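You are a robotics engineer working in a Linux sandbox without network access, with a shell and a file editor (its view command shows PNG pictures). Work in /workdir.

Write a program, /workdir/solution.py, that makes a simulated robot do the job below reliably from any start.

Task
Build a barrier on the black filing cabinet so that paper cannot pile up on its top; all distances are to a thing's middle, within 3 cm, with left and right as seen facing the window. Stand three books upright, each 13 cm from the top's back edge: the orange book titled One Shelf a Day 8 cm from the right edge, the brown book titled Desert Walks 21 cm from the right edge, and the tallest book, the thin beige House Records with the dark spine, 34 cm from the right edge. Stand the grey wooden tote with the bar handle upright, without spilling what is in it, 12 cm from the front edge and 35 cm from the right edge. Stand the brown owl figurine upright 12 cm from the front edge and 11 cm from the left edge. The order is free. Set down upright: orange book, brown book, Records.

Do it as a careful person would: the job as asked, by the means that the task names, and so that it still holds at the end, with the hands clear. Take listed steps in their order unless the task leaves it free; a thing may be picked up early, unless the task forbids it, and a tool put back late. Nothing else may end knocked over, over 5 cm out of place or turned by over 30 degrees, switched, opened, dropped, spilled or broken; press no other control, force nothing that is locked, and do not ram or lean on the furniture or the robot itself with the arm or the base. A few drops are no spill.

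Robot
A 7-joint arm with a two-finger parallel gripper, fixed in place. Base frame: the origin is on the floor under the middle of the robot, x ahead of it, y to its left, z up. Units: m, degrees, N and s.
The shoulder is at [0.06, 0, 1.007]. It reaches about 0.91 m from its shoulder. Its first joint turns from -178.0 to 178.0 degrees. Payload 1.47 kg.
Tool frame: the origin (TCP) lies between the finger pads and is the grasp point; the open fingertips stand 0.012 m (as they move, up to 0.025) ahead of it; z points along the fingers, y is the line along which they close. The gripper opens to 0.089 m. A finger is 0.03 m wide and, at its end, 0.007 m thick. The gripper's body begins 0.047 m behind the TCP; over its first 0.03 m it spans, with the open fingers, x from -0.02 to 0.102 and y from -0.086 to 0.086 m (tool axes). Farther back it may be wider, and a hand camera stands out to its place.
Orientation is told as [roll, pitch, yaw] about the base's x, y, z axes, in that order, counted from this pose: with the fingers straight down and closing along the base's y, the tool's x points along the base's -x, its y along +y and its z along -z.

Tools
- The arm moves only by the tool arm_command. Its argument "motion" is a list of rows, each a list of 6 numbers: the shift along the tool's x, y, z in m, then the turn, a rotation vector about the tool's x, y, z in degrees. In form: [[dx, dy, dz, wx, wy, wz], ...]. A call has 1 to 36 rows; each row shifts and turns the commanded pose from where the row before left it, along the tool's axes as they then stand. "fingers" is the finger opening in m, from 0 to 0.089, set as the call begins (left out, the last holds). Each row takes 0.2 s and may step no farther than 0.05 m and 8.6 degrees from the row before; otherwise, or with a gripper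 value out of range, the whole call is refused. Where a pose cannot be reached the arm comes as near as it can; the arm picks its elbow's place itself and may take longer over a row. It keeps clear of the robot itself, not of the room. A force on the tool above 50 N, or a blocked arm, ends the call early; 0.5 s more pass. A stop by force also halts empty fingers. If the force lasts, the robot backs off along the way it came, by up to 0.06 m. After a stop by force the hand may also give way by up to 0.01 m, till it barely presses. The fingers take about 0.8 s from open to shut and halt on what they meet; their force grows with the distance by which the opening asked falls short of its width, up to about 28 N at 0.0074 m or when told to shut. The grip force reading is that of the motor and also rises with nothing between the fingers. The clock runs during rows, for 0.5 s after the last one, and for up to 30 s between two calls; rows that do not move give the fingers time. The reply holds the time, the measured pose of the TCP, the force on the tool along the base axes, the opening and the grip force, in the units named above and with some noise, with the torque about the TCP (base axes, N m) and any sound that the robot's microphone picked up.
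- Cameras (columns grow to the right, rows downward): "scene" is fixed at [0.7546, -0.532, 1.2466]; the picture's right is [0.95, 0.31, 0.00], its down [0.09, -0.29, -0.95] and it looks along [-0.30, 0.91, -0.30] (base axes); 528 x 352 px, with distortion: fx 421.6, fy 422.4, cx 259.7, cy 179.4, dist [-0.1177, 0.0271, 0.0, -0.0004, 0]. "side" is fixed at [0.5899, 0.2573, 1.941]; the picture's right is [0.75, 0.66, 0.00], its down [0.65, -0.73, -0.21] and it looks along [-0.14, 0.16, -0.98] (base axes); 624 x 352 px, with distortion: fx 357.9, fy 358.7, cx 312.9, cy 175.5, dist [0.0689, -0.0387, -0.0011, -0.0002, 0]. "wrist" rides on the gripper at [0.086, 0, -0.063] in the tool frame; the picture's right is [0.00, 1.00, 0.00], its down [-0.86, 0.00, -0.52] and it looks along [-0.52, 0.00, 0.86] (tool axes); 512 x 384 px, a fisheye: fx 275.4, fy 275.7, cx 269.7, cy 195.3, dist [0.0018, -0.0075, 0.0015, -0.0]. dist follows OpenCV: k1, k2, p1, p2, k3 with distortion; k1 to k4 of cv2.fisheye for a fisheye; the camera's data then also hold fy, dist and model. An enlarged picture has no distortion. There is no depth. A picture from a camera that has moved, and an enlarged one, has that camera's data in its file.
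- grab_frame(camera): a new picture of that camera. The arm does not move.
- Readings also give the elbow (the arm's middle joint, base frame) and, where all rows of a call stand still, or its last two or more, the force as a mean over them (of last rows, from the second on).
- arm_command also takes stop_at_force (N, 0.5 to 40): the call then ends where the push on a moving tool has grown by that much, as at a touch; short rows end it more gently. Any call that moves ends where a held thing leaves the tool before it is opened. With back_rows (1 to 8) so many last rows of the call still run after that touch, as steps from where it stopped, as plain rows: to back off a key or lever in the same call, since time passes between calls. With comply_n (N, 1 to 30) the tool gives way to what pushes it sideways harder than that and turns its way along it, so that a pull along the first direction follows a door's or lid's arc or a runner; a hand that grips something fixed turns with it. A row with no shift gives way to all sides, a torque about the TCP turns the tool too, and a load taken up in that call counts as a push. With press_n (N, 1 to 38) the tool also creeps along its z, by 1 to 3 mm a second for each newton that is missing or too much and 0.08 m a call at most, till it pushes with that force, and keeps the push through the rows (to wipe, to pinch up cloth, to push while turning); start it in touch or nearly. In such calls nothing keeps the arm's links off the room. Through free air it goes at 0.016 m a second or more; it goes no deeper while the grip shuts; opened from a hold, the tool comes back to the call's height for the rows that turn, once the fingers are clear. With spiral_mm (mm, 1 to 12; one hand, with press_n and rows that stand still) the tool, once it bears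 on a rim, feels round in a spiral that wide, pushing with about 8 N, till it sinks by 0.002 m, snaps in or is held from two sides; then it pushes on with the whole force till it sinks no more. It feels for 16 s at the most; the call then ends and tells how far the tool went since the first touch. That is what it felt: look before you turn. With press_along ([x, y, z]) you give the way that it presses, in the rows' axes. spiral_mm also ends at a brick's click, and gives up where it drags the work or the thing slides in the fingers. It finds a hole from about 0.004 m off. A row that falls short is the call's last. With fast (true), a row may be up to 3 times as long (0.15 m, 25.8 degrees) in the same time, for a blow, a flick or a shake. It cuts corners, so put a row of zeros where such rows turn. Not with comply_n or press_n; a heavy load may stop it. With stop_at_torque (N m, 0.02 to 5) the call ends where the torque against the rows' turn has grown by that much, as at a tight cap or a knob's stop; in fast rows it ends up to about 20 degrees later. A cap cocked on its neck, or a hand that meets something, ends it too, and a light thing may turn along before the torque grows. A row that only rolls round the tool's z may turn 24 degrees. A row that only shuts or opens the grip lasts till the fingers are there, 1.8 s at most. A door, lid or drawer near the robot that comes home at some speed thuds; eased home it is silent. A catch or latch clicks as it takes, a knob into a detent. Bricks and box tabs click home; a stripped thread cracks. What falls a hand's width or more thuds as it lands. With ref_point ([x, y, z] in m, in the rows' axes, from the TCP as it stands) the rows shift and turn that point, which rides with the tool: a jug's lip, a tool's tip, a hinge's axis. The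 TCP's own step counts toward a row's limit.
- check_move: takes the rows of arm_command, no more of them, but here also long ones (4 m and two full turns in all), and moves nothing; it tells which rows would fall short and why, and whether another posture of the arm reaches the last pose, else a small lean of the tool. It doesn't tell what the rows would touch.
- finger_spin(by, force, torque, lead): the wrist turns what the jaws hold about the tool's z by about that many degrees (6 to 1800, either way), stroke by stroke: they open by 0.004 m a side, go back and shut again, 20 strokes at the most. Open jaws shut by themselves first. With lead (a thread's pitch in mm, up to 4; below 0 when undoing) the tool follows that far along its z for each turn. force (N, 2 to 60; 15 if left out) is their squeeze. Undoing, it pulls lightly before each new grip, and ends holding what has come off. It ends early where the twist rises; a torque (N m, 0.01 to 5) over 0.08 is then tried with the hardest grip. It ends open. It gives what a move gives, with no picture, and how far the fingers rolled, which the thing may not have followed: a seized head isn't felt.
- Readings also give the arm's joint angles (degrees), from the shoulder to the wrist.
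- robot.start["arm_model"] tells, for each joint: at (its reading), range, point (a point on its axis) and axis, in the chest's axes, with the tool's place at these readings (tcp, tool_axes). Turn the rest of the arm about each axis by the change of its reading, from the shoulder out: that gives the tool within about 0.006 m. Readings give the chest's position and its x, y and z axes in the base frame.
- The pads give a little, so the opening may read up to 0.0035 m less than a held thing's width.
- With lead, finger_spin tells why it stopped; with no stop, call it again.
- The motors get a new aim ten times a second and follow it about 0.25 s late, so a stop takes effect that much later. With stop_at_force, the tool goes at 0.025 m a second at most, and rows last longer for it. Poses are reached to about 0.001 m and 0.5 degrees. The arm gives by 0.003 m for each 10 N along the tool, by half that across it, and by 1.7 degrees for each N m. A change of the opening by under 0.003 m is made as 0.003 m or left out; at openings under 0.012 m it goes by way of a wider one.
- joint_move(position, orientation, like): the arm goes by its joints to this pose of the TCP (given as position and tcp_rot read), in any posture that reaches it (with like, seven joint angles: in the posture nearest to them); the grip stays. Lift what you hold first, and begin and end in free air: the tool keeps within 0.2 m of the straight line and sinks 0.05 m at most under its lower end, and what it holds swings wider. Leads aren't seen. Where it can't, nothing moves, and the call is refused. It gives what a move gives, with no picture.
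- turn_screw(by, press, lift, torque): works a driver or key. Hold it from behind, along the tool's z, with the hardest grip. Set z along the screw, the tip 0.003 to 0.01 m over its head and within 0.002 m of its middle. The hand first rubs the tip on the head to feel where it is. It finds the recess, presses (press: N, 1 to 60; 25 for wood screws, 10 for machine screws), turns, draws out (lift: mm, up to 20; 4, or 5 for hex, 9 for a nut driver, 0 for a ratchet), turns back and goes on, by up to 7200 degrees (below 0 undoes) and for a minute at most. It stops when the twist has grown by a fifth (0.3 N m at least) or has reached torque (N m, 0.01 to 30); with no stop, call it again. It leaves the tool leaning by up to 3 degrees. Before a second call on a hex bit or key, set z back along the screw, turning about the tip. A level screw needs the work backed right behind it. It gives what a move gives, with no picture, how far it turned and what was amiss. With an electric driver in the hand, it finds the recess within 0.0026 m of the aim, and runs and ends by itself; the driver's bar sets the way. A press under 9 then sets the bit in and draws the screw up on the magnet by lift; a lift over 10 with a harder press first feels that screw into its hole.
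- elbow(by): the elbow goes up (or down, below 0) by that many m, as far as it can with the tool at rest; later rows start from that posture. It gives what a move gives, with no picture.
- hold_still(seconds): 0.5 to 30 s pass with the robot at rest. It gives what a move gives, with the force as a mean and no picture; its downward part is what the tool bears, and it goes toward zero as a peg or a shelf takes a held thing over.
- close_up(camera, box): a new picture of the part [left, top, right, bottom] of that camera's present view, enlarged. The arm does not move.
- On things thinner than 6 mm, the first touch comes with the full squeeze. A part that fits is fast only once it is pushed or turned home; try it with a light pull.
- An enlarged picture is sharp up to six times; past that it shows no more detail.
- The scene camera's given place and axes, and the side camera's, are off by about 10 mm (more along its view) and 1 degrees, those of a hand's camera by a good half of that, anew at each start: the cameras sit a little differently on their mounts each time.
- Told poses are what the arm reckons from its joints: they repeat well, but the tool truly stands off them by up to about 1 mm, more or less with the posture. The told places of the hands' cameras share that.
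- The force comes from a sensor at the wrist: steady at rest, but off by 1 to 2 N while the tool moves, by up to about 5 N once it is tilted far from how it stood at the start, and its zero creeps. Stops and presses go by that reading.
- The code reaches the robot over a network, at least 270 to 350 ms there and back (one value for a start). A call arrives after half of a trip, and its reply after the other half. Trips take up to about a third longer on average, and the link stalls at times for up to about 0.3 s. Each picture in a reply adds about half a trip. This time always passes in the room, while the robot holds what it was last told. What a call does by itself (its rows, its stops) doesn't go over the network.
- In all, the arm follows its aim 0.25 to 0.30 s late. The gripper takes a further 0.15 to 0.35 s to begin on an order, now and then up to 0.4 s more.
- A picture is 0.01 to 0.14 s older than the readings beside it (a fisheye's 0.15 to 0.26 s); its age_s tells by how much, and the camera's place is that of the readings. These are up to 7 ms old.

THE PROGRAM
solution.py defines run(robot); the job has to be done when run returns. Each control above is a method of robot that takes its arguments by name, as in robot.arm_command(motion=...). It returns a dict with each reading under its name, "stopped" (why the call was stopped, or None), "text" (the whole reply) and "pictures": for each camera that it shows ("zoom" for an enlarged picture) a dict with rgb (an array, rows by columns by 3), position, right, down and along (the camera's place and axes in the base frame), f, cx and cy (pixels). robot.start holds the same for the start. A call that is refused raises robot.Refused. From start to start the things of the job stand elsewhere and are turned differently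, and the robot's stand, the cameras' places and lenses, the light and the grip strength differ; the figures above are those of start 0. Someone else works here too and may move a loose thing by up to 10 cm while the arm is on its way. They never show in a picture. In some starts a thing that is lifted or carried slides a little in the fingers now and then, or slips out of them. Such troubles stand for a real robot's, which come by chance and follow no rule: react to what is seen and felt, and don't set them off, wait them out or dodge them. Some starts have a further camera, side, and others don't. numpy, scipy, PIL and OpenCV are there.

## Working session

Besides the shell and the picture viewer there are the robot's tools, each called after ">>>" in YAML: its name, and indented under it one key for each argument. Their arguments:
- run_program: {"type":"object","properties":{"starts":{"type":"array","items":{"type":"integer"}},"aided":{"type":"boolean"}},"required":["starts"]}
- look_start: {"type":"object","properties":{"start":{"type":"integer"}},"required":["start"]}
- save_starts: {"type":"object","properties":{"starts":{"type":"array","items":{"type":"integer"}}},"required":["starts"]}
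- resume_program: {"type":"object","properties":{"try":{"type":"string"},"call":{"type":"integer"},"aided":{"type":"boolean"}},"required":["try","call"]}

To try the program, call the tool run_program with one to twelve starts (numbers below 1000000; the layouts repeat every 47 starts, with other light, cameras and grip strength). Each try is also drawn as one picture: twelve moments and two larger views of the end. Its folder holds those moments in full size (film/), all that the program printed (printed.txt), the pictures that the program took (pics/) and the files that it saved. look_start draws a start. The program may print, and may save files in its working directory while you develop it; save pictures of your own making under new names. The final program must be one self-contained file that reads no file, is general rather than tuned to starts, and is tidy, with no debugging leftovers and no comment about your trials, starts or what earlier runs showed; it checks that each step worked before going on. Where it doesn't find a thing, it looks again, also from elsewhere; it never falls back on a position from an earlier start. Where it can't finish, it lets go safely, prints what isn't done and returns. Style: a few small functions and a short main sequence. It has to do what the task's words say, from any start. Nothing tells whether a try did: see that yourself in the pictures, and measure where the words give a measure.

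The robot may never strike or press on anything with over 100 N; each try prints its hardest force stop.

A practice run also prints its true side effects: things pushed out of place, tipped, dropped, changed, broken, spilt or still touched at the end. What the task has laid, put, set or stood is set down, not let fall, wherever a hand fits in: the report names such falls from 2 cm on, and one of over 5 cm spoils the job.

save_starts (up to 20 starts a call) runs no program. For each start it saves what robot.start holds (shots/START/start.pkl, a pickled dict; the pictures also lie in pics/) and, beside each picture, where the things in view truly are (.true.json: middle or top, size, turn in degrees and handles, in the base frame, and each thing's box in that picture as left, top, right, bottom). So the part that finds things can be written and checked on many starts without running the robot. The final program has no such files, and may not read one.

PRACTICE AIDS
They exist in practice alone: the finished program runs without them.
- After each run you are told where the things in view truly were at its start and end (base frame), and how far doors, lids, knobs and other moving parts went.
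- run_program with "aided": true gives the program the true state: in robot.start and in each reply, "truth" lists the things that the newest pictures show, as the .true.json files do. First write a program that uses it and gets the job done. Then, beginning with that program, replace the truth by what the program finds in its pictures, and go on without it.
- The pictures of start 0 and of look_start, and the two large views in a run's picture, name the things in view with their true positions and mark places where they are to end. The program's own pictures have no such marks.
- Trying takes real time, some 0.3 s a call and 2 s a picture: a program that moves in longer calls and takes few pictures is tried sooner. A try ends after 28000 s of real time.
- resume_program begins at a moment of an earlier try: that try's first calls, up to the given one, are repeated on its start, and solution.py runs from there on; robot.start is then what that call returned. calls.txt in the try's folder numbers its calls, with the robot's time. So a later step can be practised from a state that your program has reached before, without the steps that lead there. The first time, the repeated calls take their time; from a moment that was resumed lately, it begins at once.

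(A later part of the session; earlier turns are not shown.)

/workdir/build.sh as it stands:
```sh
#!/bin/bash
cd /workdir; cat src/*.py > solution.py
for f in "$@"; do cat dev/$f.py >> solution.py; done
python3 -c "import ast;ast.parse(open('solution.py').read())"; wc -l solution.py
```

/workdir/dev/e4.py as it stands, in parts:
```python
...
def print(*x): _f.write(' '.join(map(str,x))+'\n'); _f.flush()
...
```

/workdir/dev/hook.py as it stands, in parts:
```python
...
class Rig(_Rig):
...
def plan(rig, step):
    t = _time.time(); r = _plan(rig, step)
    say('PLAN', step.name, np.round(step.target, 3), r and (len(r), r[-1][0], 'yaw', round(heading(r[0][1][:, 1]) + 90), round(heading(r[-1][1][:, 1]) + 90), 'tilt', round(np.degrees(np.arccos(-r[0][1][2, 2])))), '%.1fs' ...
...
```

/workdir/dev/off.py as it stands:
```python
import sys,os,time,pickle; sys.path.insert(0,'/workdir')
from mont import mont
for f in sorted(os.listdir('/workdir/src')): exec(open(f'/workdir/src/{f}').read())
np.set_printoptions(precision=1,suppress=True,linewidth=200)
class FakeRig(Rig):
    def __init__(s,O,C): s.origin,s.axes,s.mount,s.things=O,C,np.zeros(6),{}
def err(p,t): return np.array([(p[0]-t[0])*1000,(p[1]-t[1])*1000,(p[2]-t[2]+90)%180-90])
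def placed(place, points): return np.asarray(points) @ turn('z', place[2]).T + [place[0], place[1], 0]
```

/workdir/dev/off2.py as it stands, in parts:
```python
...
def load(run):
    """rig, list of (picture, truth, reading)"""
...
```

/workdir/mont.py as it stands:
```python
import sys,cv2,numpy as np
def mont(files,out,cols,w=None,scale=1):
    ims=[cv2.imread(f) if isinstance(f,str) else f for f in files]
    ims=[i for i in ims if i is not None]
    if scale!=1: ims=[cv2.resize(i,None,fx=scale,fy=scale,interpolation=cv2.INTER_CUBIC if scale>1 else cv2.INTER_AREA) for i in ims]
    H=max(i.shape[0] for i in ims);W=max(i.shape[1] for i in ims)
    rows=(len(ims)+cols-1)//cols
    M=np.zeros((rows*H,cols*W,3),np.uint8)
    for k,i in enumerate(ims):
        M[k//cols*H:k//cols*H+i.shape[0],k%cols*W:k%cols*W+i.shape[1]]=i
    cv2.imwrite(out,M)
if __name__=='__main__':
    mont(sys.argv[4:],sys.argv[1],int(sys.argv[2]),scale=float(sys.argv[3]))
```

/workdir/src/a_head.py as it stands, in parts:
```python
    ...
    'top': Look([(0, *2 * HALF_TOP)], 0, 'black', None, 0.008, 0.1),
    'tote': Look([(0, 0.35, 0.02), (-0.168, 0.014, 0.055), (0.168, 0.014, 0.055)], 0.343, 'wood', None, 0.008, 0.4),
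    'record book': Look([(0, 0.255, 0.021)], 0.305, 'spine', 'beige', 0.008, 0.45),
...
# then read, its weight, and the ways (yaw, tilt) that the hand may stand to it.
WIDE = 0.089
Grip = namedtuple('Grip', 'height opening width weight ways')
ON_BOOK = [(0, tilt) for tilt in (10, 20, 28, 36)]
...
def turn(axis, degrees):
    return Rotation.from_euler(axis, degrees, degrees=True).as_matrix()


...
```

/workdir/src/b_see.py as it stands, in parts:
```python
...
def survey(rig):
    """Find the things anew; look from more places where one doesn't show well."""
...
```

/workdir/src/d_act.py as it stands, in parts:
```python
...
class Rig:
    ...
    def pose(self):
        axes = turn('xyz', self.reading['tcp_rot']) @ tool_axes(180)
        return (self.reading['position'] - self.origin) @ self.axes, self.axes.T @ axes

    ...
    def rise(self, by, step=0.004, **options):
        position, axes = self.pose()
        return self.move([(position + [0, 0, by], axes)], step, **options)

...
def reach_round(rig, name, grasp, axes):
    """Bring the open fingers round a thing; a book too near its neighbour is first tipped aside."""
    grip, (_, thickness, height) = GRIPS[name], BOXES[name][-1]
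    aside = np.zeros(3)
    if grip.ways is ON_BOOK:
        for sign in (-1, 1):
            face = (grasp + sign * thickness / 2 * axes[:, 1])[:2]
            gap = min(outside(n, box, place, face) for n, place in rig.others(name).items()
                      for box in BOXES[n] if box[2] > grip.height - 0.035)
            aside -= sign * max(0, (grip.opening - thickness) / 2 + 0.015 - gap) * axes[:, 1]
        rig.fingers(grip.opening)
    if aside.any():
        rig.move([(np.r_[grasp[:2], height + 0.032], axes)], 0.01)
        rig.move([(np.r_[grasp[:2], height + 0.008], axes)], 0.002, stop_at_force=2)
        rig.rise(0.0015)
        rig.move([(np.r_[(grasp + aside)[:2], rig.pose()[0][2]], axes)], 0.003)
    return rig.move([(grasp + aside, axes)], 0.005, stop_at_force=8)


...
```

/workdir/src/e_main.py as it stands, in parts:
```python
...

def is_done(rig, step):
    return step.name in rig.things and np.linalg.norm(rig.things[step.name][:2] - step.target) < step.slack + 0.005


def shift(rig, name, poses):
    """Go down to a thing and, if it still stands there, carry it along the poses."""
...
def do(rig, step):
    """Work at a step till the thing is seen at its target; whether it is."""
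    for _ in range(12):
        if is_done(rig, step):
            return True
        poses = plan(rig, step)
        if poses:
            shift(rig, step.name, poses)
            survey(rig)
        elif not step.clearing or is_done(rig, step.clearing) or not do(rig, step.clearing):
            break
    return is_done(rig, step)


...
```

```bash
cd /workdir && cat dev/off2.py | head -30; python3 -c "
import pickle
L=pickle.load(open('runs/011_start7/log.pkl','rb'))
for i in (181,183,184,185):
    r=L[i]; print(i, r['call'][0], list(r['pictures'].keys())); print(r['text'][:900]); print()
"; ls runs/011_start7/pics | sed -n '60,110p' | tr '\n' ' '
```

```text
exec(open('/workdir/dev/off.py').read())
import pickle
_N={('hardback book',.034):'orange book',('hardback book',.028):'brown book',('record book',.021):'record book',('wooden tote',.35):'tote',('owl figurine',.06):'owl'}
def load(run):
    """rig, list of (picture, truth, reading)"""
    log=pickle.load(open(f'/workdir/runs/{run}/log.pkl','rb'))
    top=[t for r in log for t in r.get('truth') or [] if t['name']=='filing cabinet top'][0]
    O,C=np.array(top['top']),turn('z',top['yaw']); T={'other books':np.array([-.1585,.092,90])}; out=[]
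    for i,r in enumerate(log):
        if 'position' in r: last=r
        for t in r.get('truth') or []:
            n=_N.get((t['name'],t.get('size',[0])[0]))
            if n:
                p=(np.array(t['centre'])-O)@C; T[n]=np.array([p[0],p[1],0 if n=='owl' else t['yaw']+45+90*(n!='tote')])
        if i and 'wrist' in (r.get('pictures') or {}): out.append((r['pictures']['wrist'],dict(T),(np.array(last['position'])-O)@C))
    return FakeRig(O,C),out
181 arm_command []
clock: 418.9
position: [0.4819, 0.4781, 1.0489]
tcp_rot: [0.0, 19.8, -134.8]
force: [-0.2, -0.1, 0.3]
ft_torque: [-0.03, -0.01, 0.0]
opening: 0.0601
grasp_force: 0.1
joint angles: [33.0, 16.9, 18.8, 89.5, -8.7, 54.9, 8.8]
elbow: [0.1621, 0.0869, 1.2731]
joints allow a turn about the tool's z of: [170.0, -210.0]
chest position: [0.0001, 0.0001, 1.007]
chest axes: [[1.0, 0.0, 0.0], [0.0, 1.0, 0.0], [0.0, 0.0, 1.0]]
stopped in row 8: the force on the tool changed by as much as was asked; the commanded pose now lies on the row's line, as far along as the tool got

183 arm_command []
clock: 422.7
position: [0.4997, 0.4599, 1.0507]
tcp_rot: [0.0, 19.9, -134.9]
force: [-0.4, 0.5, -0.2]
ft_torque: [-0.01, -0.04, -0.02]
opening: 0.0601
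grasp_force: 0.2
joint angles: [30.8, 16.5, 18.3, 89.8, -7.3, 54.8, 5.6]
elbow: [0.1642, 0.0809, 1.2741]
joints allow a turn about the tool's z of: [170.0, -190.0]
chest position: [0.0001, 0.0001, 1.007]
chest axes: [[1.0, 0.0, 0.0], [0.0, 1.0, 0.0], [0.0, 0.0, 1.0]]

184 arm_command []
clock: 424.8
position: [0.5008, 0.4598, 1.0363]
tcp_rot: [-0.4, 20.3, -134.9]
force: [-0.6, 0.0, -0.3]
ft_torque: [-0.02, -0.05, 0.0]
opening: 0.0601
grasp_force: 0.5
joint angles: [30.4, 16.5, 18.4, 92.3, -7.0, 51.8, 5.2]
elbow: [0.165, 0.081, 1.2739]
joints allow a turn about the tool's z of: [170.0, -190.0]
chest position: [0.0001, 0.0001, 1.007]
chest axes: [[1.0, 0.0, 0.0], [0.0, 1.0, 0.0], [0.0, 0.0, 1.0]]
stopped in row 6: the force on the tool changed by as much as was asked; the commanded pose now lies on the row's line, as far along as the tool got

185 arm_command []
clock: 425.9
position: [0.5009, 0.4595, 1.0371]
tcp_rot: [-0.2, 20.1, -135.1]
force: [-0.6, 0.1, -0.2]
mean force: [-0.27, 0.01, -0.31]
ft_torque: [0.0, -0.02, 0.01]
opening: 0.0601
grasp_force: 0.0
joint angles: [30.6, 16.6, 18.3, 92.0, -7.3, 52.2, 5.8]
elbow: [0.1649, 0.081, 1.2731]
joints allow a turn about the tool's z of: [170.0, -190.0]
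chest position: [0.0001, 0.0001, 1.007]
chest axes: [[1.0, 0.0, 0.0], [0.0, 1.0, 0.0], [0.0, 0.0, 1.0]]

131_wrist.png 134_wrist.json 134_wrist.png 136_wrist.json 136_wrist.png 138_wrist.json 138_wrist.png 142_wrist.json 142_wrist.png 163_wrist.json 163_wrist.png 165_wrist.json 165_wrist.png 167_wrist.json 167_wrist.png 170_wrist.json 170_wrist.png 172_wrist.json 172_wrist.png 174_wrist.json 174_wrist.png 176_wrist.json 176_wrist.png 180_wrist.json 180_wrist.png 198_wrist.json 198_wrist.png 200_wrist.json 200_wrist.png 202_wrist.json 202_wrist.png 204_wrist.json 204_wrist.png 206_wrist.json 206_wrist.png 208_wrist.json 208_wrist.png 211_wrist.json 211_wrist.png 214_wrist.json 214_wrist.png 226_wrist.json 226_wrist.png 228_wrist.json 228_wrist.png 230_wrist.json 230_wrist.png 232_wrist.json 232_wrist.png 235_wrist.json 235_wrist.png 
```

```bash
cd /workdir && sed -n '176,190p' runs/011_start7/calls.txt | cut -c1-160; cat dev/t3.py | head -30
```

```text
176 409.4 s joint_move
177 412.2 s arm_command
178 412.6 s grab_frame
179 414.5 s arm_command
180 416.4 s arm_command
181 418.9 s arm_command
182 420.0 s arm_command
183 422.7 s arm_command
184 424.8 s arm_command
185 425.9 s arm_command
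186 428.3 s arm_command
187 430.9 s arm_command
188 433.6 s joint_move
189 434.0 s grab_frame
190 437.2 s joint_move
exec(open('/workdir/dev/off2.py').read())
rig,w=load('009_start13'); ims=[]
for i in (1,2,3,4,-4,-1):
    v=View(rig,w[i][0]); G=grid((0,0),(.46,.32),.002)
    px=v.pixels(np.dstack([G,np.zeros(G.shape[:2])])).astype(np.float32)
    im=cv2.remap(w[i][0]['rgb'],px,None,cv2.INTER_LINEAR)[::-1,:,::-1].copy()
    im=(255*(im/255.)**.6).astype(np.uint8)
    for h,c in ((np.array([.38,.24]),(0,0,255)),(np.array([.395,.255]),(0,255,0))):
        for sx in(-1,1):
            for sy in (-1,1): cv2.drawMarker(im,(int(230+sx*h[0]*500),int(160+sy*h[1]*500)),c,cv2.MARKER_CROSS,9)
    ims.append(im)
mont(ims,'/workdir/v/o.png',3)
```

```bash
cd /workdir && cat > dev/probe.py <<'EOF'


def run(robot):
    rig = Rig(robot)
    np.set_printoptions(precision=3, suppress=True, linewidth=200)
    top = [t for t in robot.start.get('truth', []) if t['name'] == 'filing cabinet top']
    print(top[:1])
    rig.axes = turn('z', -45)
    def show():
        print((rig.pose()[0] * 1000).round(1), (np.array(rig.reading['force']) @ rig.axes).round(1), (np.array(rig.reading['ft_torque']) @ rig.axes).round(2), rig.reading['opening'], rig.reading['grasp_force'],
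              [(np.round(np.array(t['centre']) @ rig.axes, 4), t['tilt']) for t in rig.reading.get('truth', []) if t['name'] == 'hardback book' and t['size'][0] in (.034, .028)])
    robot.grab_frame(camera='wrist'); robot.grab_frame(camera='scene')
    for i in range(14):
        rig.rise(-0.002); show()
        if rig.reading['force'][2] > 6: break
    robot.grab_frame(camera='wrist'); robot.grab_frame(camera='scene')
    robot.close_up(camera='wrist', box=[60, 150, 460, 384])
EOF
./build.sh probe
```

```text
571 solution.py
```

>>> resume_program:
  try: "011_start7"
  call: 183
  aided: true

```text
start 7: the program ran to its end; ended at 437 s after 15 calls; force stops 0; side effects: book is still touched; book is still touched; picture: runs/012_start7/film.png
truly, at the start (base frame, m): hardback book middle [0.483, 0.478, 0.904], turned -45.0 degrees; filing cabinet top top [0.449, 0.386, 0.78], turned -45.0 degrees; hardback book middle [0.462, 0.503, 0.902], turned -45.0 degrees; record book middle [0.357, 0.623, 0.932], turned -45.0 degrees; wooden tote middle [0.249, 0.405, 0.955], turned -53.0 degrees; owl figurine middle [0.404, 0.18, 0.831], turned 55.0 degrees; hang tag middle [0.329, 0.3, 1.08], turned to 0.0 degrees (shut -80.0, open 80.0); wooden ball middle [0.299, 0.374, 0.837], turned -15.0 degrees; hardback book middle [0.41, 0.555, 0.903], turned -45.0 degrees; hardback book middle [0.391, 0.575, 0.903], turned -45.0 degrees; glass float ball middle [0.233, 0.461, 0.837], turned -15.0 degrees
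truly, at the end (base frame, m): hardback book middle [0.487, 0.474, 0.905], turned -45.0 degrees; filing cabinet top top [0.449, 0.386, 0.78], turned -45.0 degrees; hardback book middle [0.462, 0.503, 0.902], turned -45.0 degrees; record book middle [0.357, 0.623, 0.932], turned -45.0 degrees; wooden tote middle [0.487, 0.115, 0.955], turned -44.0 degrees; owl figurine middle [0.148, 0.491, 0.831], turned 55.0 degrees; hardback book middle [0.41, 0.555, 0.903], turned -45.0 degrees; hardback book middle [0.391, 0.575, 0.903], turned -45.0 degrees; glass float ball middle [0.42, 0.208, 0.837], turned -4.0 degrees; granite wedge middle [0.303, 0.694, 0.794], turned -45.0 degrees; wooden ball middle [0.461, 0.115, 0.837], turned -160.0 degrees; third blind slat middle [0.48, 0.891, 1.03], turned to 0.0 degrees (shut 0.0, open 85.0); fourth blind slat middle [0.48, 0.891, 1.077], turned to 0.0 degrees (shut 0.0, open 85.0); second blind slat middle [0.48, 0.891, 0.984], turned to 0.0 degrees (shut 0.0, open 85.0); fifth blind slat middle [0.48, 0.891, 1.123], turned to 0.0 degrees (shut 0.0, open 85.0); first blind slat middle [0.48, 0.891, 0.937], turned to 0.0 degrees (shut 0.0, open 85.0)
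truly, parts that move: hang tag turns from -80 (shut) to 80 (open) degrees: 0 at the start, -1.2 to 0.5 on the way, -0 at the end; upper file drawer slides from 0 (shut) to 360 (open) mm: 0 at the start, 0 to 0 on the way, 0 at the end; fourth blind slat turns from 0 (shut) to 85 (open) degrees: 0 at the start, 0 to 0 on the way, 0 at the end; fifth blind slat turns from 0 (shut) to 85 (open) degrees: 0 at the start, 0 to 0 on the way, 0 at the end; third blind slat turns from 0 (shut) to 85 (open) degrees: 0 at the start, 0 to 0 on the way, 0 at the end; sixth blind slat turns from 0 (shut) to 85 (open) degrees: 0 at the start, 0 to 0 on the way, 0 at the end; second blind slat turns from 0 (shut) to 85 (open) degrees: 0 at the start, 0 to 0 on the way, 0 at the end; first blind slat turns from 0 (shut) to 85 (open) degrees: 0 at the start, 0 to 0 on the way, 0 at the end
[{'name': 'filing cabinet top', 'top': [0.449, 0.386, 0.78], 'size': [0.76, 0.48], 'yaw': -45.0}]
[ 28.  678.5 268.7] [-0.6 -0.1  0.3] [ 0.02 -0.04 -0.01] 0.0601 0.3 [(array([0.009, 0.679, 0.905]), 3), (array([-0.029,  0.682,  0.902]), 0)]
[ 28.  678.5 266.8] [-0.6 -0.1  0.1] [0.04 0.   0.  ] 0.0601 0.1 [(array([0.009, 0.679, 0.905]), 3), (array([-0.029,  0.682,  0.902]), 0)]
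[ 29.2 678.9 264.4] [-0.6 -0.  -0.1] [0.01 0.   0.  ] 0.0601 0.2 [(array([0.011, 0.679, 0.905]), 3), (array([-0.029,  0.682,  0.902]), 0)]
[ 28.7 678.7 262.2] [-0.6 -0.1  0.1] [ 0.02 -0.01  0.01] 0.0601 0.1 [(array([0.011, 0.679, 0.905]), 3), (array([-0.029,  0.682,  0.902]), 0)]
[ 28.6 678.6 259.9] [-0.7 -0.1  0.3] [ 0.02 -0.02 -0.01] 0.0601 0.6 [(array([0.011, 0.679, 0.905]), 3), (array([-0.029,  0.682,  0.902]), 0)]
[ 28.2 678.9 258.1] [-0.9 -0.4  0.2] [ 0.05 -0.04 -0.02] 0.0601 0.9 [(array([0.009, 0.679, 0.905]), 3), (array([-0.029,  0.682,  0.902]), 0)]
[ 28.  678.8 257.2] [-0.6 -0.4  1.6] [0.03 0.03 0.  ] 0.0601 1.0 [(array([0.009, 0.679, 0.905]), 3), (array([-0.029,  0.682,  0.902]), 0)]
[ 28.1 678.8 257. ] [-0.4 -1.2  3.8] [0.04 0.13 0.02] 0.0605 0.8 [(array([0.009, 0.679, 0.905]), 3), (array([-0.029,  0.682,  0.902]), 0)]
[ 28.2 678.9 256.8] [-0.1 -2.3  6. ] [0.02 0.23 0.07] 0.0605 1.3 [(array([0.009, 0.679, 0.905]), 3), (array([-0.029,  0.682,  0.902]), 0)]
[ 28.3 679.  256.7] [ 0.  -3.3  7.9] [0.01 0.31 0.1 ] 0.0609 2.3 [(array([0.009, 0.679, 0.905]), 3), (array([-0.029,  0.682,  0.902]), 0)]
```

```bash
cd /workdir && ls runs/012_start7/pics runs/012_start7/film; python3 -c "
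import cv2,glob,numpy as np
f=sorted(glob.glob('runs/012_start7/pics/*.png'))[-3:]; print(f)
ims=[cv2.imread(x) for x in f]
ims=[cv2.resize(i,None,fx=500/i.shape[0],fy=500/i.shape[0]) for i in ims]
im=np.hstack([ims[0],ims[2]]); im=(255*(im/255.)**.7).astype(np.uint8)
cv2.imwrite('v/o.png',im)"
```

```text
runs/012_start7/film:
00_0s.png
01_24s.png
02_54s.png
03_78s.png
04_109s.png
05_134s.png
06_168s.png
07_204s.png
08_265s.png
09_337s.png
10_399s.png
11_437s.png

runs/012_start7/pics:
222_wrist.json
222_wrist.png
223_scene.json
223_scene.png
234_wrist.json
234_wrist.png
235_scene.json
235_scene.png
236_zoom.json
236_zoom.png
['runs/012_start7/pics/234_wrist.png', 'runs/012_start7/pics/235_scene.png', 'runs/012_start7/pics/236_zoom.png']
```

View /workdir/v/o.png

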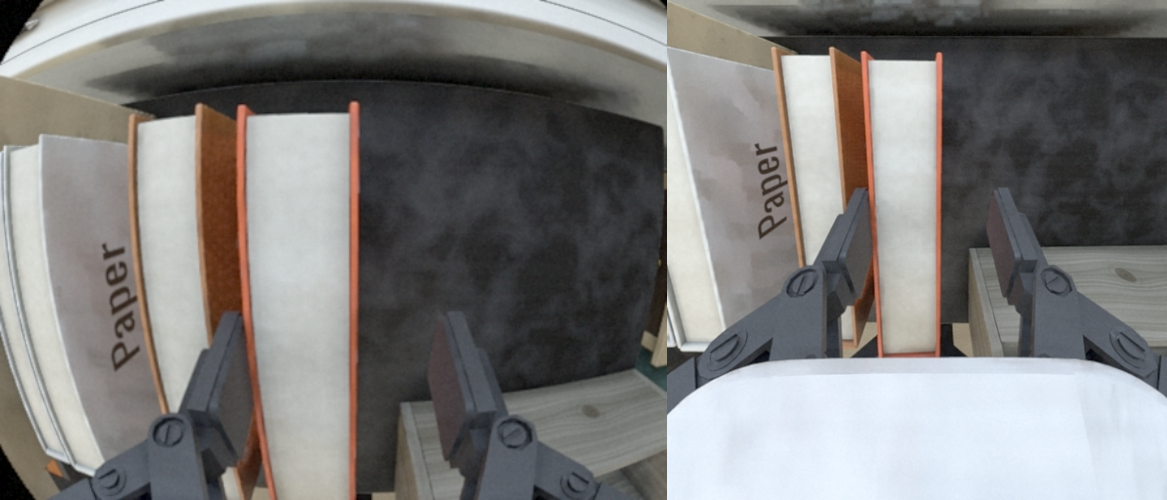

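```bash
cd /workdir && grep -h "joi 0  \[ *-5[01] -\(199\|200\|201\)" runs/01[01]_*/out.txt | sed 's/F \[.*T \[[^]]*\]//' | cut -c1-120 | sort -u -k7,8 | head -20; grep -h REFUSED runs/01[01]_*/out.txt | cut -c1-250 | sort | uniq -c; python3 - <<'EOF'
import pickle,numpy as np
L=pickle.load(open('runs/011_start7/log.pkl','rb'))
print(L[0]['arm_model']['range'])
for r in L[190:204]:
    if r.get('call',[0])[0]=='joint_move': print(np.round(r['call'][1]['like']), np.round(r['joint angles']))
EOF
grep -n -B2 -A3 REFUSED runs/011_start11/out.txt | cut -c1-170 | head -20
```

```text
14 joi 0  [ -51 -199  499]  0.0888 0.0 [ 85 -44 -10 126 -41  52  42] 25.8  
14 joi 0  [ -50 -200  500]  0.0887 0.1 [  94  -31    2  104  138  -71 -128] 24.8  
14 joi 0  [ -50 -200  500]  0.0888 0.1 [  98  -25   -7   99  137  -67 -131] 25.3  
476 joi 0  [ -50 -200  501]  0.0888 0.1 [  82  -29   -5  100  148  -62 -145] 1033.8 w1863  
      6 REFUSED joint_move it found no way there; nothing moved
[[-175.0, 175.0], [-116.0, 118.0], [-175.0, 175.0], [-3.0, 181.0], [-175.0, 175.0], [-95.0, 178.0], [-175.0, 175.0]]
[ 57. -20.   0.  90.   0.  90.  42.] [ 47. -11.  19.  76. -20.  94.  46.]
[ 37. -20.   0.  90.   0.  90. -38.] [ 43. -13. -15.  78.  19.  92. -43.]
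[ 17. -20.   0.  90.   0.  90.  12.] [ 28. -15.  -5.  89. -10.  76.  17.]
[ 23. -20.   0.  90.   0.  90. -22.] [  0. -12.  13.  96.  25.  63. -36.]
[ 39. -20.   0.  90.   0.  90.  -6.] [ 37.  12.   2.  48.   0. 114.  -6.]
[ 53. -20.   0.  90.   0.  90.   8.] [  82.  -29.   -5.  100.  148.  -62. -146.]
[ 49. -20.   0.  90.   0.  90.   4.] [ 33. -33.  10. 114.   8.  64.  -2.]
14-12 joi 0  [ 220 -130  520] F [ 0.1 -0.1  0.1] T [-0.03  0.01  0.03] 0.0887 0.1 [ 24 -11  13  84 -14  80  32] 19.1 w32  
15-14 joi 0  [201 -59 491] F [0.2 0.1 0.4] T [-0.02  0.01  0.08] 0.0887 0.1 [  6 -12  22  96  17  57 -19] 21.7 w36  
16:REFUSED joint_move it found no way there; nothing moved
17-16 arm 6  [ 64 -79 496] F [-0.2 -0.1 -0.3] T [ 0.01 -0.02  0.01] 0.0887 0.0  24.8 w42  
18-18 joi 0  [ -50 -200  500] F [-0.1 -0.1  0.2] T [ 0.   -0.03  0.07] 0.0887 0.0 [ 79 -38  -1 122 -36  51  46] 28.4 w48  
19-TOP (array([0.008, 0.   , 1.5  ]), np.float32(0.18982373))
--
101-SEEN tot 0.39 [205  -5   2] e3 rec 0.74 [-230  105   90] e3 bro 0.92 [-72  93  90] e1 ora 0.87 [-38  89  90] e1 owl 0.52 [ 339 -207   45] e3 ['tote'] 965
102-84 joi 0  [200 -60 490] F [0.  0.3 0.2] T [-0.04 -0.01  0.06] 0.0887 0.0 [  6 -11  22  95  18  57 -21] 195.2 w323  
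103:REFUSED joint_move it found no way there; nothing moved
104-86 arm 6  [ 66 -78 497] F [-0.1  0.3  0. ] T [-0.04 -0.01  0.  ] 0.0887 0.1  198.3 w330  
105-88 joi 0  [ -50 -201  500] F [0.  0.7 0.2] T [-0.07 -0.03  0.07] 0.0887 0.1 [ 80 -39  -2 124 -37  51  45] 201.8 w336  
106-SEEN tot 0.40 [202  -3   2] e2 rec 0.72 [-230  105   90] e3 bro 0.90 [-72  93  90] e1 ora 0.93 [-39  90  90] e1 owl 0.53 [ 339 -207   45] e3  965
--
137-SEEN tot 0.40 [206  -4   2] e4 rec 0.77 [-230  105   90] e3 bro 0.92 [-72  93  90] e1 ora 0.86 [-39  90  90] e1 owl 0.52 [-285 -134   45] e3 ['tote'] 978
138-115 joi 0  [200 -60 490] F [-0.4  0.5  0. ] T [-0.05 -0.05  0.02] 0.0887 0.1 [  6 -11  22  95  18  58 -21] 279.3 w462  
139:REFUSED joint_move it found no way there; nothing moved
140-117 arm 6  [ 66 -78 498] F [0.1 0.5 0. ] T [-0.06  0.01  0.01] 0.0887 0.0  282.4 w467  
141-119 joi 0  [ -50 -200  500] F [-0.2  0.5  0.5] T [-0.07 -0.03  0.04] 0.0887 0.1 [ 80 -39  -2 124 -37  51  45] 285.9 w473  
142-SEEN tot 0.42 [201  -4   2] e2 rec 0.72 [-230  105   90] e3 bro 0.90 [-72  93  90] e1 ora 0.92 [-39  90  90] e1 owl 0.48 [-286 -135   45] e4  960
```

```bash
cd /workdir && python3 - <<'EOF'
import re
def sub(f,a,b):
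    s=open(f).read(); assert s.count(a)==1,(f,a,s.count(a)); open(f,'w').write(s.replace(a,b))
sub('src/a_head.py',"0.343, 'wood', None, 0.008, 0.4)","0.343, 'wood', None, 0.008, 0.33)")
sub('src/a_head.py',"WIDE = 0.089\n","WIDE, FINGER_ROOM = 0.089, 0.02\n")
sub('src/d_act.py',"/ 2 + 0.015 - gap)","/ 2 + FINGER_ROOM - gap)")
sub('src/e_main.py','''def is_done(rig, step):
    return step.name in rig.things and np.linalg.norm(rig.things[step.name][:2] - step.target) < step.slack + 0.005
''','''def way_left(rig, step):
    return np.linalg.norm(rig.things[step.name][:2] - step.target) if step.name in rig.things else np.inf


def is_done(rig, step):
    return way_left(rig, step) < step.slack + 0.005
''')
sub('src/e_main.py','''    """Work at a step till the thing is seen at its target; whether it is."""
    for _ in range(12):
        if is_done(rig, step):
            return True
        poses = plan(rig, step)
        if poses:
            shift(rig, step.name, poses)
            survey(rig)
        elif not step.clearing or is_done(rig, step.clearing) or not do(rig, step.clearing):
            break
''','''    """Work at a step till the thing is seen at its target or comes no nearer; whether it is there."""
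    in_vain = 0
    while in_vain < 6 and not is_done(rig, step):
        before, poses = way_left(rig, step), plan(rig, step)
        if poses:
            shift(rig, step.name, poses)
            survey(rig)
        elif not step.clearing or is_done(rig, step.clearing) or not do(rig, step.clearing):
            break
        in_vain += way_left(rig, step) > before - 0.02
''')
EOF
./build.sh hook; sed -n 1,8p dev/off.py; grep -h "LASTLOOK.*False" runs/*/out.txt | head
```

```text
617 solution.py
import sys,os,time,pickle; sys.path.insert(0,'/workdir')
from mont import mont
for f in sorted(os.listdir('/workdir/src')): exec(open(f'/workdir/src/{f}').read())
np.set_printoptions(precision=1,suppress=True,linewidth=200)
class FakeRig(Rig):
    def __init__(s,O,C): s.origin,s.axes,s.mount,s.things=O,C,np.zeros(6),{}
def err(p,t): return np.array([(p[0]-t[0])*1000,(p[1]-t[1])*1000,(p[2]-t[2]+90)%180-90])
def placed(place, points): return np.asarray(points) @ turn('z', place[2]).T + [place[0], place[1], 0]
```

>>> run_program:
  starts: [44,54,102,120,133,156]

```text
start 44: the simulator could not run this start; take another

start 54: the program ran to its end; ended at 615 s after 258 calls; force stops 0; side effects: none; picture: runs/013_start54/film.png
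truly, at the start (base frame, m): hardback book middle [0.483, 0.478, 0.904], turned -45.0 degrees; filing cabinet top top [0.449, 0.386, 0.78], turned -45.0 degrees; hardback book middle [0.462, 0.503, 0.902], turned -45.0 degrees; record book middle [0.357, 0.623, 0.932], turned -45.0 degrees; wooden tote middle [0.249, 0.405, 0.955], turned -53.0 degrees; owl figurine middle [0.404, 0.18, 0.831], turned 55.0 degrees; hang tag middle [0.329, 0.3, 1.08], turned to 0.0 degrees (shut -80.0, open 80.0); wooden ball middle [0.299, 0.374, 0.837], turned -15.0 degrees
truly, at the end (base frame, m): hardback book middle [0.751, 0.254, 0.904], turned -45.0 degrees; filing cabinet top top [0.449, 0.386, 0.78], turned -45.0 degrees; hardback book middle [0.672, 0.342, 0.902], turned -45.0 degrees; record book middle [0.578, 0.43, 0.932], turned -45.0 degrees; wooden tote middle [0.39, 0.258, 0.955], turned -47.0 degrees; owl figurine middle [0.148, 0.49, 0.831], turned 55.0 degrees; hang tag middle [0.48, 0.162, 1.08], turned to 0.3 degrees (shut -80.0, open 80.0)
truly, parts that move: hang tag turns from -80 (shut) to 80 (open) degrees: 0 at the start, -0.6 to 1.2 on the way, 0.3 at the end; upper file drawer slides from 0 (shut) to 360 (open) mm: 0 at the start, 0 to 0 on the way, -0 at the end; fourth blind slat turns from 0 (shut) to 85 (open) degrees: 0 at the start, 0 to 0 on the way, 0 at the end; fifth blind slat turns from 0 (shut) to 85 (open) degrees: 0 at the start, 0 to 0 on the way, 0 at the end; third blind slat turns from 0 (shut) to 85 (open) degrees: 0 at the start, 0 to 0 on the way, 0 at the end; sixth blind slat turns from 0 (shut) to 85 (open) degrees: 0 at the start, 0 to 0 on the way, 0 at the end; second blind slat turns from 0 (shut) to 85 (open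) degrees: 0 at the start, 0 to 0 on the way, 0 at the end; first blind slat turns from 0 (shut) to 85 (open) degrees: 0 at the start, 0 to 0 on the way, 0 at the end
The barrier stands.

start 102: the program ran to its end; ended at 544 s after 214 calls; force stops 0; side effects: none; picture: runs/013_start102/film.png
truly, at the start (base frame, m): hardback book middle [0.412, 0.478, 0.904], turned -45.0 degrees; filing cabinet top top [0.378, 0.386, 0.78], turned -45.0 degrees; hardback book middle [0.392, 0.503, 0.902], turned -45.0 degrees; record book middle [0.286, 0.623, 0.932], turned -45.0 degrees; wooden tote middle [0.179, 0.405, 0.955], turned -53.0 degrees; owl figurine middle [0.409, 0.167, 0.831], turned -72.0 degrees; hang tag middle [0.258, 0.3, 1.08], turned to 0.0 degrees (shut -80.0, open 80.0); wooden ball middle [0.228, 0.374, 0.837], turned -15.0 degrees; hardback book middle [0.339, 0.555, 0.903], turned -45.0 degrees; hardback book middle [0.321, 0.575, 0.903], turned -45.0 degrees
truly, at the end (base frame, m): hardback book middle [0.69, 0.259, 0.904], turned -45.0 degrees; filing cabinet top top [0.378, 0.386, 0.78], turned -45.0 degrees; hardback book middle [0.597, 0.34, 0.902], turned -44.0 degrees; record book middle [0.497, 0.439, 0.932], turned -44.0 degrees; wooden tote middle [0.312, 0.258, 0.955], turned -47.0 degrees; owl figurine middle [0.086, 0.493, 0.831], turned -78.0 degrees; hang tag middle [0.403, 0.162, 1.08], turned to 0.7 degrees (shut -80.0, open 80.0)
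truly, parts that move: hang tag turns from -80 (shut) to 80 (open) degrees: 0 at the start, -0.4 to 1.1 on the way, 0.7 at the end; upper file drawer slides from 0 (shut) to 360 (open) mm: 0 at the start, 0 to 0 on the way, 0 at the end; fourth blind slat turns from 0 (shut) to 85 (open) degrees: 0 at the start, 0 to 0 on the way, 0 at the end; fifth blind slat turns from 0 (shut) to 85 (open) degrees: 0 at the start, 0 to 0 on the way, 0 at the end; third blind slat turns from 0 (shut) to 85 (open) degrees: 0 at the start, 0 to 0 on the way, 0 at the end; sixth blind slat turns from 0 (shut) to 85 (open) degrees: 0 at the start, 0 to 0 on the way, 0 at the end; second blind slat turns from 0 (shut) to 85 (open) degrees: 0 at the start, 0 to 0 on the way, 0 at the end; seventh blind slat turns from 0 (shut) to 85 (open) degrees: 0 at the start, 0 to 0 on the way, 0 at the end
The barrier stands.

start 120: the program ran to its end; ended at 540 s after 216 calls; force stops 0; side effects: none; picture: runs/013_start120/film.png
truly, at the start (base frame, m): hardback book middle [0.412, 0.478, 0.904], turned -45.0 degrees; filing cabinet top top [0.378, 0.385, 0.78], turned -45.0 degrees; hardback book middle [0.392, 0.503, 0.902], turned -45.0 degrees; record book middle [0.286, 0.623, 0.932], turned -45.0 degrees; wooden tote middle [0.179, 0.405, 0.955], turned -53.0 degrees; owl figurine middle [0.525, 0.028, 0.831], turned 29.0 degrees; hang tag middle [0.258, 0.3, 1.08], turned to 0.0 degrees (shut -80.0, open 80.0); glass float ball middle [0.163, 0.461, 0.837], turned -15.0 degrees; hardback book middle [0.321, 0.574, 0.903], turned -45.0 degrees; hardback book middle [0.34, 0.555, 0.903], turned -45.0 degrees; wooden ball middle [0.228, 0.374, 0.837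], turned -15.0 degrees
truly, at the end (base frame, m): hardback book middle [0.679, 0.253, 0.904], turned -45.0 degrees; filing cabinet top top [0.378, 0.385, 0.78], turned -45.0 degrees; hardback book middle [0.589, 0.347, 0.902], turned -45.0 degrees; record book middle [0.499, 0.438, 0.932], turned -45.0 degrees; wooden tote middle [0.308, 0.265, 0.955], turned -47.0 degrees; owl figurine middle [0.075, 0.496, 0.831], turned 29.0 degrees; hang tag middle [0.398, 0.169, 1.08], turned to 0.4 degrees (shut -80.0, open 80.0)
truly, parts that move: hang tag turns from -80 (shut) to 80 (open) degrees: 0 at the start, -0.7 to 0.9 on the way, 0.4 at the end; upper file drawer slides from 0 (shut) to 360 (open) mm: 0 at the start, 0 to 0 on the way, 0 at the end; fourth blind slat turns from 0 (shut) to 85 (open) degrees: 0 at the start, 0 to 0 on the way, 0 at the end; fifth blind slat turns from 0 (shut) to 85 (open) degrees: 0 at the start, 0 to 0 on the way, 0 at the end; third blind slat turns from 0 (shut) to 85 (open) degrees: 0 at the start, 0 to 0 on the way, 0 at the end; sixth blind slat turns from 0 (shut) to 85 (open) degrees: 0 at the start, 0 to 0 on the way, 0 at the end; second blind slat turns from 0 (shut) to 85 (open) degrees: 0 at the start, 0 to 0 on the way, 0 at the end; seventh blind slat turns from 0 (shut) to 85 (open) degrees: 0 at the start, 0 to 0 on the way, 0 at the end
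The barrier stands.

start 133: the program ran to its end; ended at 197 s after 91 calls; force stops 0; side effects: none; picture: runs/013_start133/film.png
truly, at the start (base frame, m): hardback book middle [0.412, 0.478, 0.904], turned -45.0 degrees; filing cabinet top top [0.378, 0.386, 0.78], turned -45.0 degrees; hardback book middle [0.392, 0.503, 0.902], turned -45.0 degrees; record book middle [0.286, 0.623, 0.932], turned -45.0 degrees; wooden tote middle [0.179, 0.405, 0.955], turned -53.0 degrees; owl figurine middle [0.339, 0.148, 0.831], turned 160.0 degrees; hang tag middle [0.258, 0.3, 1.08], turned to 0.0 degrees (shut -80.0, open 80.0); wooden ball middle [0.228, 0.374, 0.837], turned -15.0 degrees
truly, at the end (base frame, m): hardback book middle [0.412, 0.478, 0.904], turned -45.0 degrees; filing cabinet top top [0.378, 0.386, 0.78], turned -45.0 degrees; hardback book middle [0.392, 0.503, 0.902], turned -45.0 degrees; record book middle [0.286, 0.623, 0.932], turned -45.0 degrees; wooden tote middle [0.179, 0.405, 0.955], turned -53.0 degrees; owl figurine middle [0.339, 0.148, 0.831], turned 160.0 degrees; hang tag middle [0.258, 0.3, 1.08], turned to 0.0 degrees (shut -80.0, open 80.0)
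truly, parts that move: hang tag turns from -80 (shut) to 80 (open) degrees: 0 at the start, 0 to 0 on the way, 0 at the end
Stopped: not seen standing on the cabinet: brown book
Not in place: owl, orange book, brown book, record book, tote

start 156: the program ran to its end; ended at 808 s after 336 calls; force stops 0; side effects: none; picture: runs/013_start156/film.png
truly, at the start (base frame, m): hardback book middle [0.448, 0.513, 0.904], turned -45.0 degrees; filing cabinet top top [0.413, 0.421, 0.78], turned -45.0 degrees; hardback book middle [0.427, 0.538, 0.902], turned -45.0 degrees; record book middle [0.321, 0.658, 0.932], turned -45.0 degrees; wooden tote middle [0.214, 0.441, 0.955], turned -53.0 degrees; owl figurine middle [0.407, 0.222, 0.831], turned -22.0 degrees; hang tag middle [0.294, 0.335, 1.08], turned to 0.0 degrees (shut -80.0, open 80.0); wooden ball middle [0.263, 0.41, 0.837], turned -15.0 degrees
truly, at the end (base frame, m): hardback book middle [0.722, 0.294, 0.904], turned -45.0 degrees; filing cabinet top top [0.413, 0.421, 0.78], turned -45.0 degrees; hardback book middle [0.631, 0.378, 0.902], turned -45.0 degrees; record book middle [0.532, 0.474, 0.932], turned -45.0 degrees; wooden tote middle [0.351, 0.293, 0.955], turned -42.0 degrees; owl figurine middle [0.112, 0.526, 0.831], turned -33.0 degrees; hang tag middle [0.448, 0.204, 1.08], turned to 0.1 degrees (shut -80.0, open 80.0)
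truly, parts that move: hang tag turns from -80 (shut) to 80 (open) degrees: 0 at the start, -0.4 to 1.1 on the way, 0.1 at the end; upper file drawer slides from 0 (shut) to 360 (open) mm: 0 at the start, 0 to 0 on the way, 0 at the end; fourth blind slat turns from 0 (shut) to 85 (open) degrees: 0 at the start, 0 to 0 on the way, 0 at the end; fifth blind slat turns from 0 (shut) to 85 (open) degrees: 0 at the start, 0 to 0 on the way, 0 at the end; third blind slat turns from 0 (shut) to 85 (open) degrees: 0 at the start, 0 to 0 on the way, 0 at the end; sixth blind slat turns from 0 (shut) to 85 (open) degrees: 0 at the start, 0 to 0 on the way, 0 at the end; second blind slat turns from 0 (shut) to 85 (open) degrees: 0 at the start, 0 to 0 on the way, 0 at the end; first blind slat turns from 0 (shut) to 85 (open) degrees: 0 at the start, 0 to 0 on the way, 0 at the end
The barrier stands.
```

```bash
cd /workdir; ls runs/013_start54; cat > dev/meas.py <<'EOF'
import numpy as np,sys
G=[(.315,.125),(.185,.125),(.055,.125),(.045,-.135),(-.285,-.135)]
for line in sys.stdin:
    s,*x=line.split(); x=np.array(x,float).reshape(-1,2); c=np.sqrt(.5)
    p=(x[1:]-x[0])@np.array([[c,c],[-c,c]])
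    print(s,' '.join(f'{n} {np.round((a-g)*1000).astype(int)}' for n,a,g in zip(('ora','bro','rec','tote','owl'),p,G)),'max',round(np.linalg.norm(p-G,axis=1).max()*1000))
EOF
python3 dev/meas.py <<'EOF'
54 .449 .386 .751 .254 .672 .342 .578 .43 .39 .258 .148 .49
102 .378 .386 .69 .259 .597 .34 .497 .439 .312 .258 .086 .493
120 .378 .385 .679 .253 .589 .347 .499 .438 .308 .265 .075 .496
156 .413 .421 .722 .294 .631 .378 .532 .474 .351 .293 .112 .526
EOF
grep -h "SEEN\|FRAME\|TOP\|PLAN\|LAST" runs/013_start133/out.txt | cut -c1-220
```

```text
calls.txt
film
film.png
log.pkl
out.txt
pics
printed.txt
solution.py
54 ora [-8 -5] bro [4 2] rec [ 5 -3] tote [4 3] owl [-1 -4] max 9
102 ora [-5  6] bro [ 2 -3] rec [-8 -3] tote [-1 -2] owl [3 4] max 9
120 ora [-9 -5] bro [-9 -3] rec [-7 -2] tote [-10   1] owl [-8 -1] max 10
156 ora [-7  4] bro [ 0 -1] rec [-8 -3] tote [2 1] owl [-2 -4] max 9
TOP (array([  0.382,   0.383, -46.607]), np.float32(0.08108365))
TOP (array([  0.382,   0.383, -46.586]), np.float32(0.10626815))
FRAME [0.382 0.383 0.78 ] -46.6 mount [0. 0. 0. 0. 0. 0.] true []
TOP (array([-0.008,  0.   ,  1.5  ]), np.float32(0.09640062))
FRAME [0.376 0.389 0.78 ] -45.1 mount [  3.063   5.527  -1.671   1.122 -15.908  -3.72 ] true []
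TOP (array([ 0.004, -0.002,  0.8  ]), np.float32(0.10658486))
FRAME [0.378 0.385 0.78 ] -44.3 mount [  3.063   5.527  -1.671   1.122 -15.908  -3.72 ] true []
SEEN tot 0.26 [-161 -120   -8] rec 0.52 [-231  109   89] bro 0.49 [-73  94  89] ora 0.50 [-40  91  89] oth 0.34 [-157   94   89] owl 0.42 [ 138 -196   45] ['tote', 'brown book', 'orange book', 'other books'] 332
SEEN tot 0.24 [-159 -121   -8] rec 0.50 [-232  109   89] bro 0.51 [-73  94  89] ora 0.49 [-40  91  89] oth 0.35 [-157   95   89] owl 0.43 [ 138 -196   45] ['tote', 'brown book', 'orange book', 'other books'] 375
SEEN tot 0.25 [-160 -120   -8] rec 0.54 [-231  109   89] bro 0.51 [-73  95  89] ora 0.52 [-40  91  89] oth 0.35 [-157   95   89] owl 0.42 [ 138 -196   45]  375
PLAN owl [-0.285 -0.135] None 1.3s
PLAN tote [0.2  0.02] (39, array([0.2  , 0.02 , 0.335]), 'yaw', -8, 2, 'tilt', 0) 4.3s
LASTLOOK tote False 0.10 0.12 [-60.   4.   1.]
SEEN tot 0.26 [-160 -121   -8] rec 0.51 [-232  109   89] bro 0.51 [-73  94  89] ora 0.49 [-40  90  89] owl 0.43 [ 138 -196   45] ['tote', 'brown book', 'orange book'] 447
SEEN tot 0.25 [-161 -120   -8] rec 0.52 [-231  109   89] bro 0.48 [-73  95  89] ora 0.49 [-40  91  89] owl 0.41 [ 138 -196   45]  447
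PLAN tote [0.2  0.02] (39, array([0.199, 0.02 , 0.335]), 'yaw', -8, 2, 'tilt', 0) 3.9s
LASTLOOK tote False 0.12 0.13 [-60.   6.   2.]
SEEN tot 0.30 [-159 -121   -8] rec 0.50 [-232  109   89] bro 0.52 [-73  94  89] ora 0.52 [-40  90  89] owl 0.44 [ 138 -196   45] ['tote', 'brown book', 'orange book'] 478
SEEN tot 0.30 [-162 -119   -8] rec 0.55 [-231  109   89] bro 0.53 [-73  95  89] ora 0.55 [-40  91  89] owl 0.43 [ 138 -196   45]  478
PLAN tote [0.2  0.02] (39, array([0.198, 0.021, 0.335]), 'yaw', -8, 2, 'tilt', 0) 2.5s
LASTLOOK tote False 0.13 0.15 [-60.   4.   1.]
SEEN tot 0.26 [-159 -121   -8] rec 0.46 [-232  109   89] bro 0.45 [-73  95  89] ora 0.43 [-40  91  89] owl 0.41 [ 138 -196   45] ['tote', 'brown book', 'orange book'] 439
SEEN tot 0.25 [-161 -120   -8] rec 0.48 [-232  109   89] bro 0.44 [-73  95  89] ora 0.44 [-40  91  89] owl 0.39 [ 138 -196   45] ['brown book'] 491
```

View /workdir/runs/013_start120/film.png

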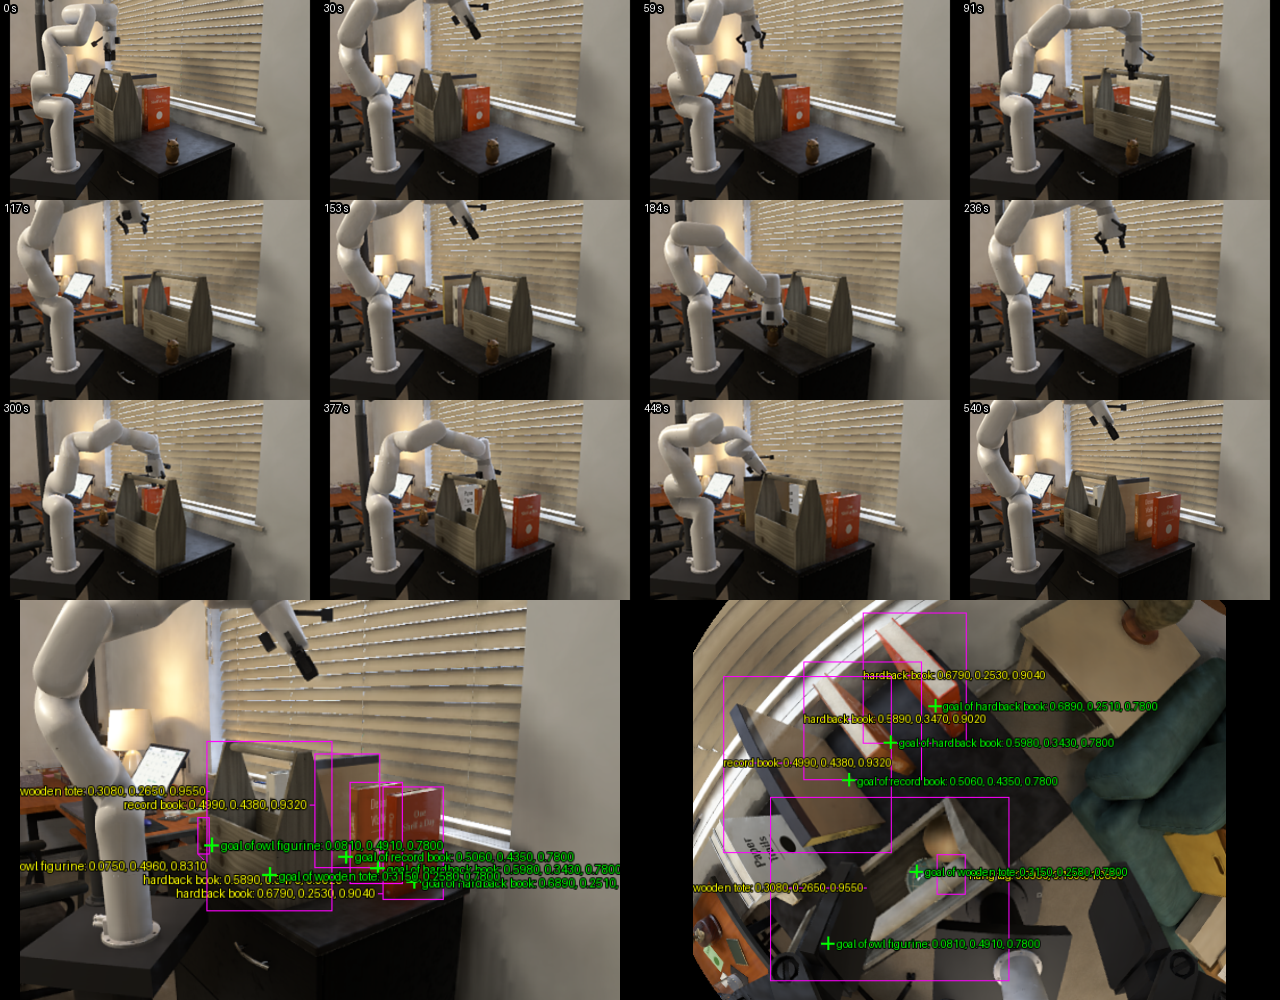

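```bash
cd /workdir && python3 - <<'EOF'
import cv2,glob,numpy as np
ims=[]
for s in (133,120,54,156):
    f=sorted(glob.glob(f'runs/013_start{s}/pics/*wrist.png'))
    k=2 if s==133 else 0
    ims.append(np.hstack([cv2.resize(cv2.imread(f[i+k]),None,fx=.62,fy=.62,interpolation=cv2.INTER_AREA) for i in (3,4,5,6)]))
cv2.imwrite('v/o.png',np.vstack(ims))
EOF
grep -h "SEEN" runs/013_start{54,102,120,156}/out.txt | sed 's/\[[-0-9 ]*\]//g' | awk 'NR%6==1' | cut -c1-150
```

```text
SEEN tot 0.45  rec 0.51  bro 0.70  ora 0.81  oth 0.49  owl 0.48   947
SEEN tot 0.35  rec 0.59  bro 0.75  ora 0.83  owl 0.47   965
SEEN tot 0.53  rec 0.74  bro 0.88  ora 0.89  oth 0.61  owl 0.48   919
SEEN tot 0.46  rec 0.77  bro 0.93  ora 0.80  owl 0.52   978
SEEN tot 0.38  rec 0.69  bro 0.83  ora 0.80  owl 0.50   982
SEEN tot 0.49  rec 0.65  bro 0.78  ora 0.86  oth 0.59  owl 0.52   869
SEEN tot 0.31  rec 0.67  bro 0.75  ora 0.74  owl 0.51  ['tote'] 925
SEEN tot 0.40  rec 0.69  bro 0.84  ora 0.72  owl 0.50   948
```

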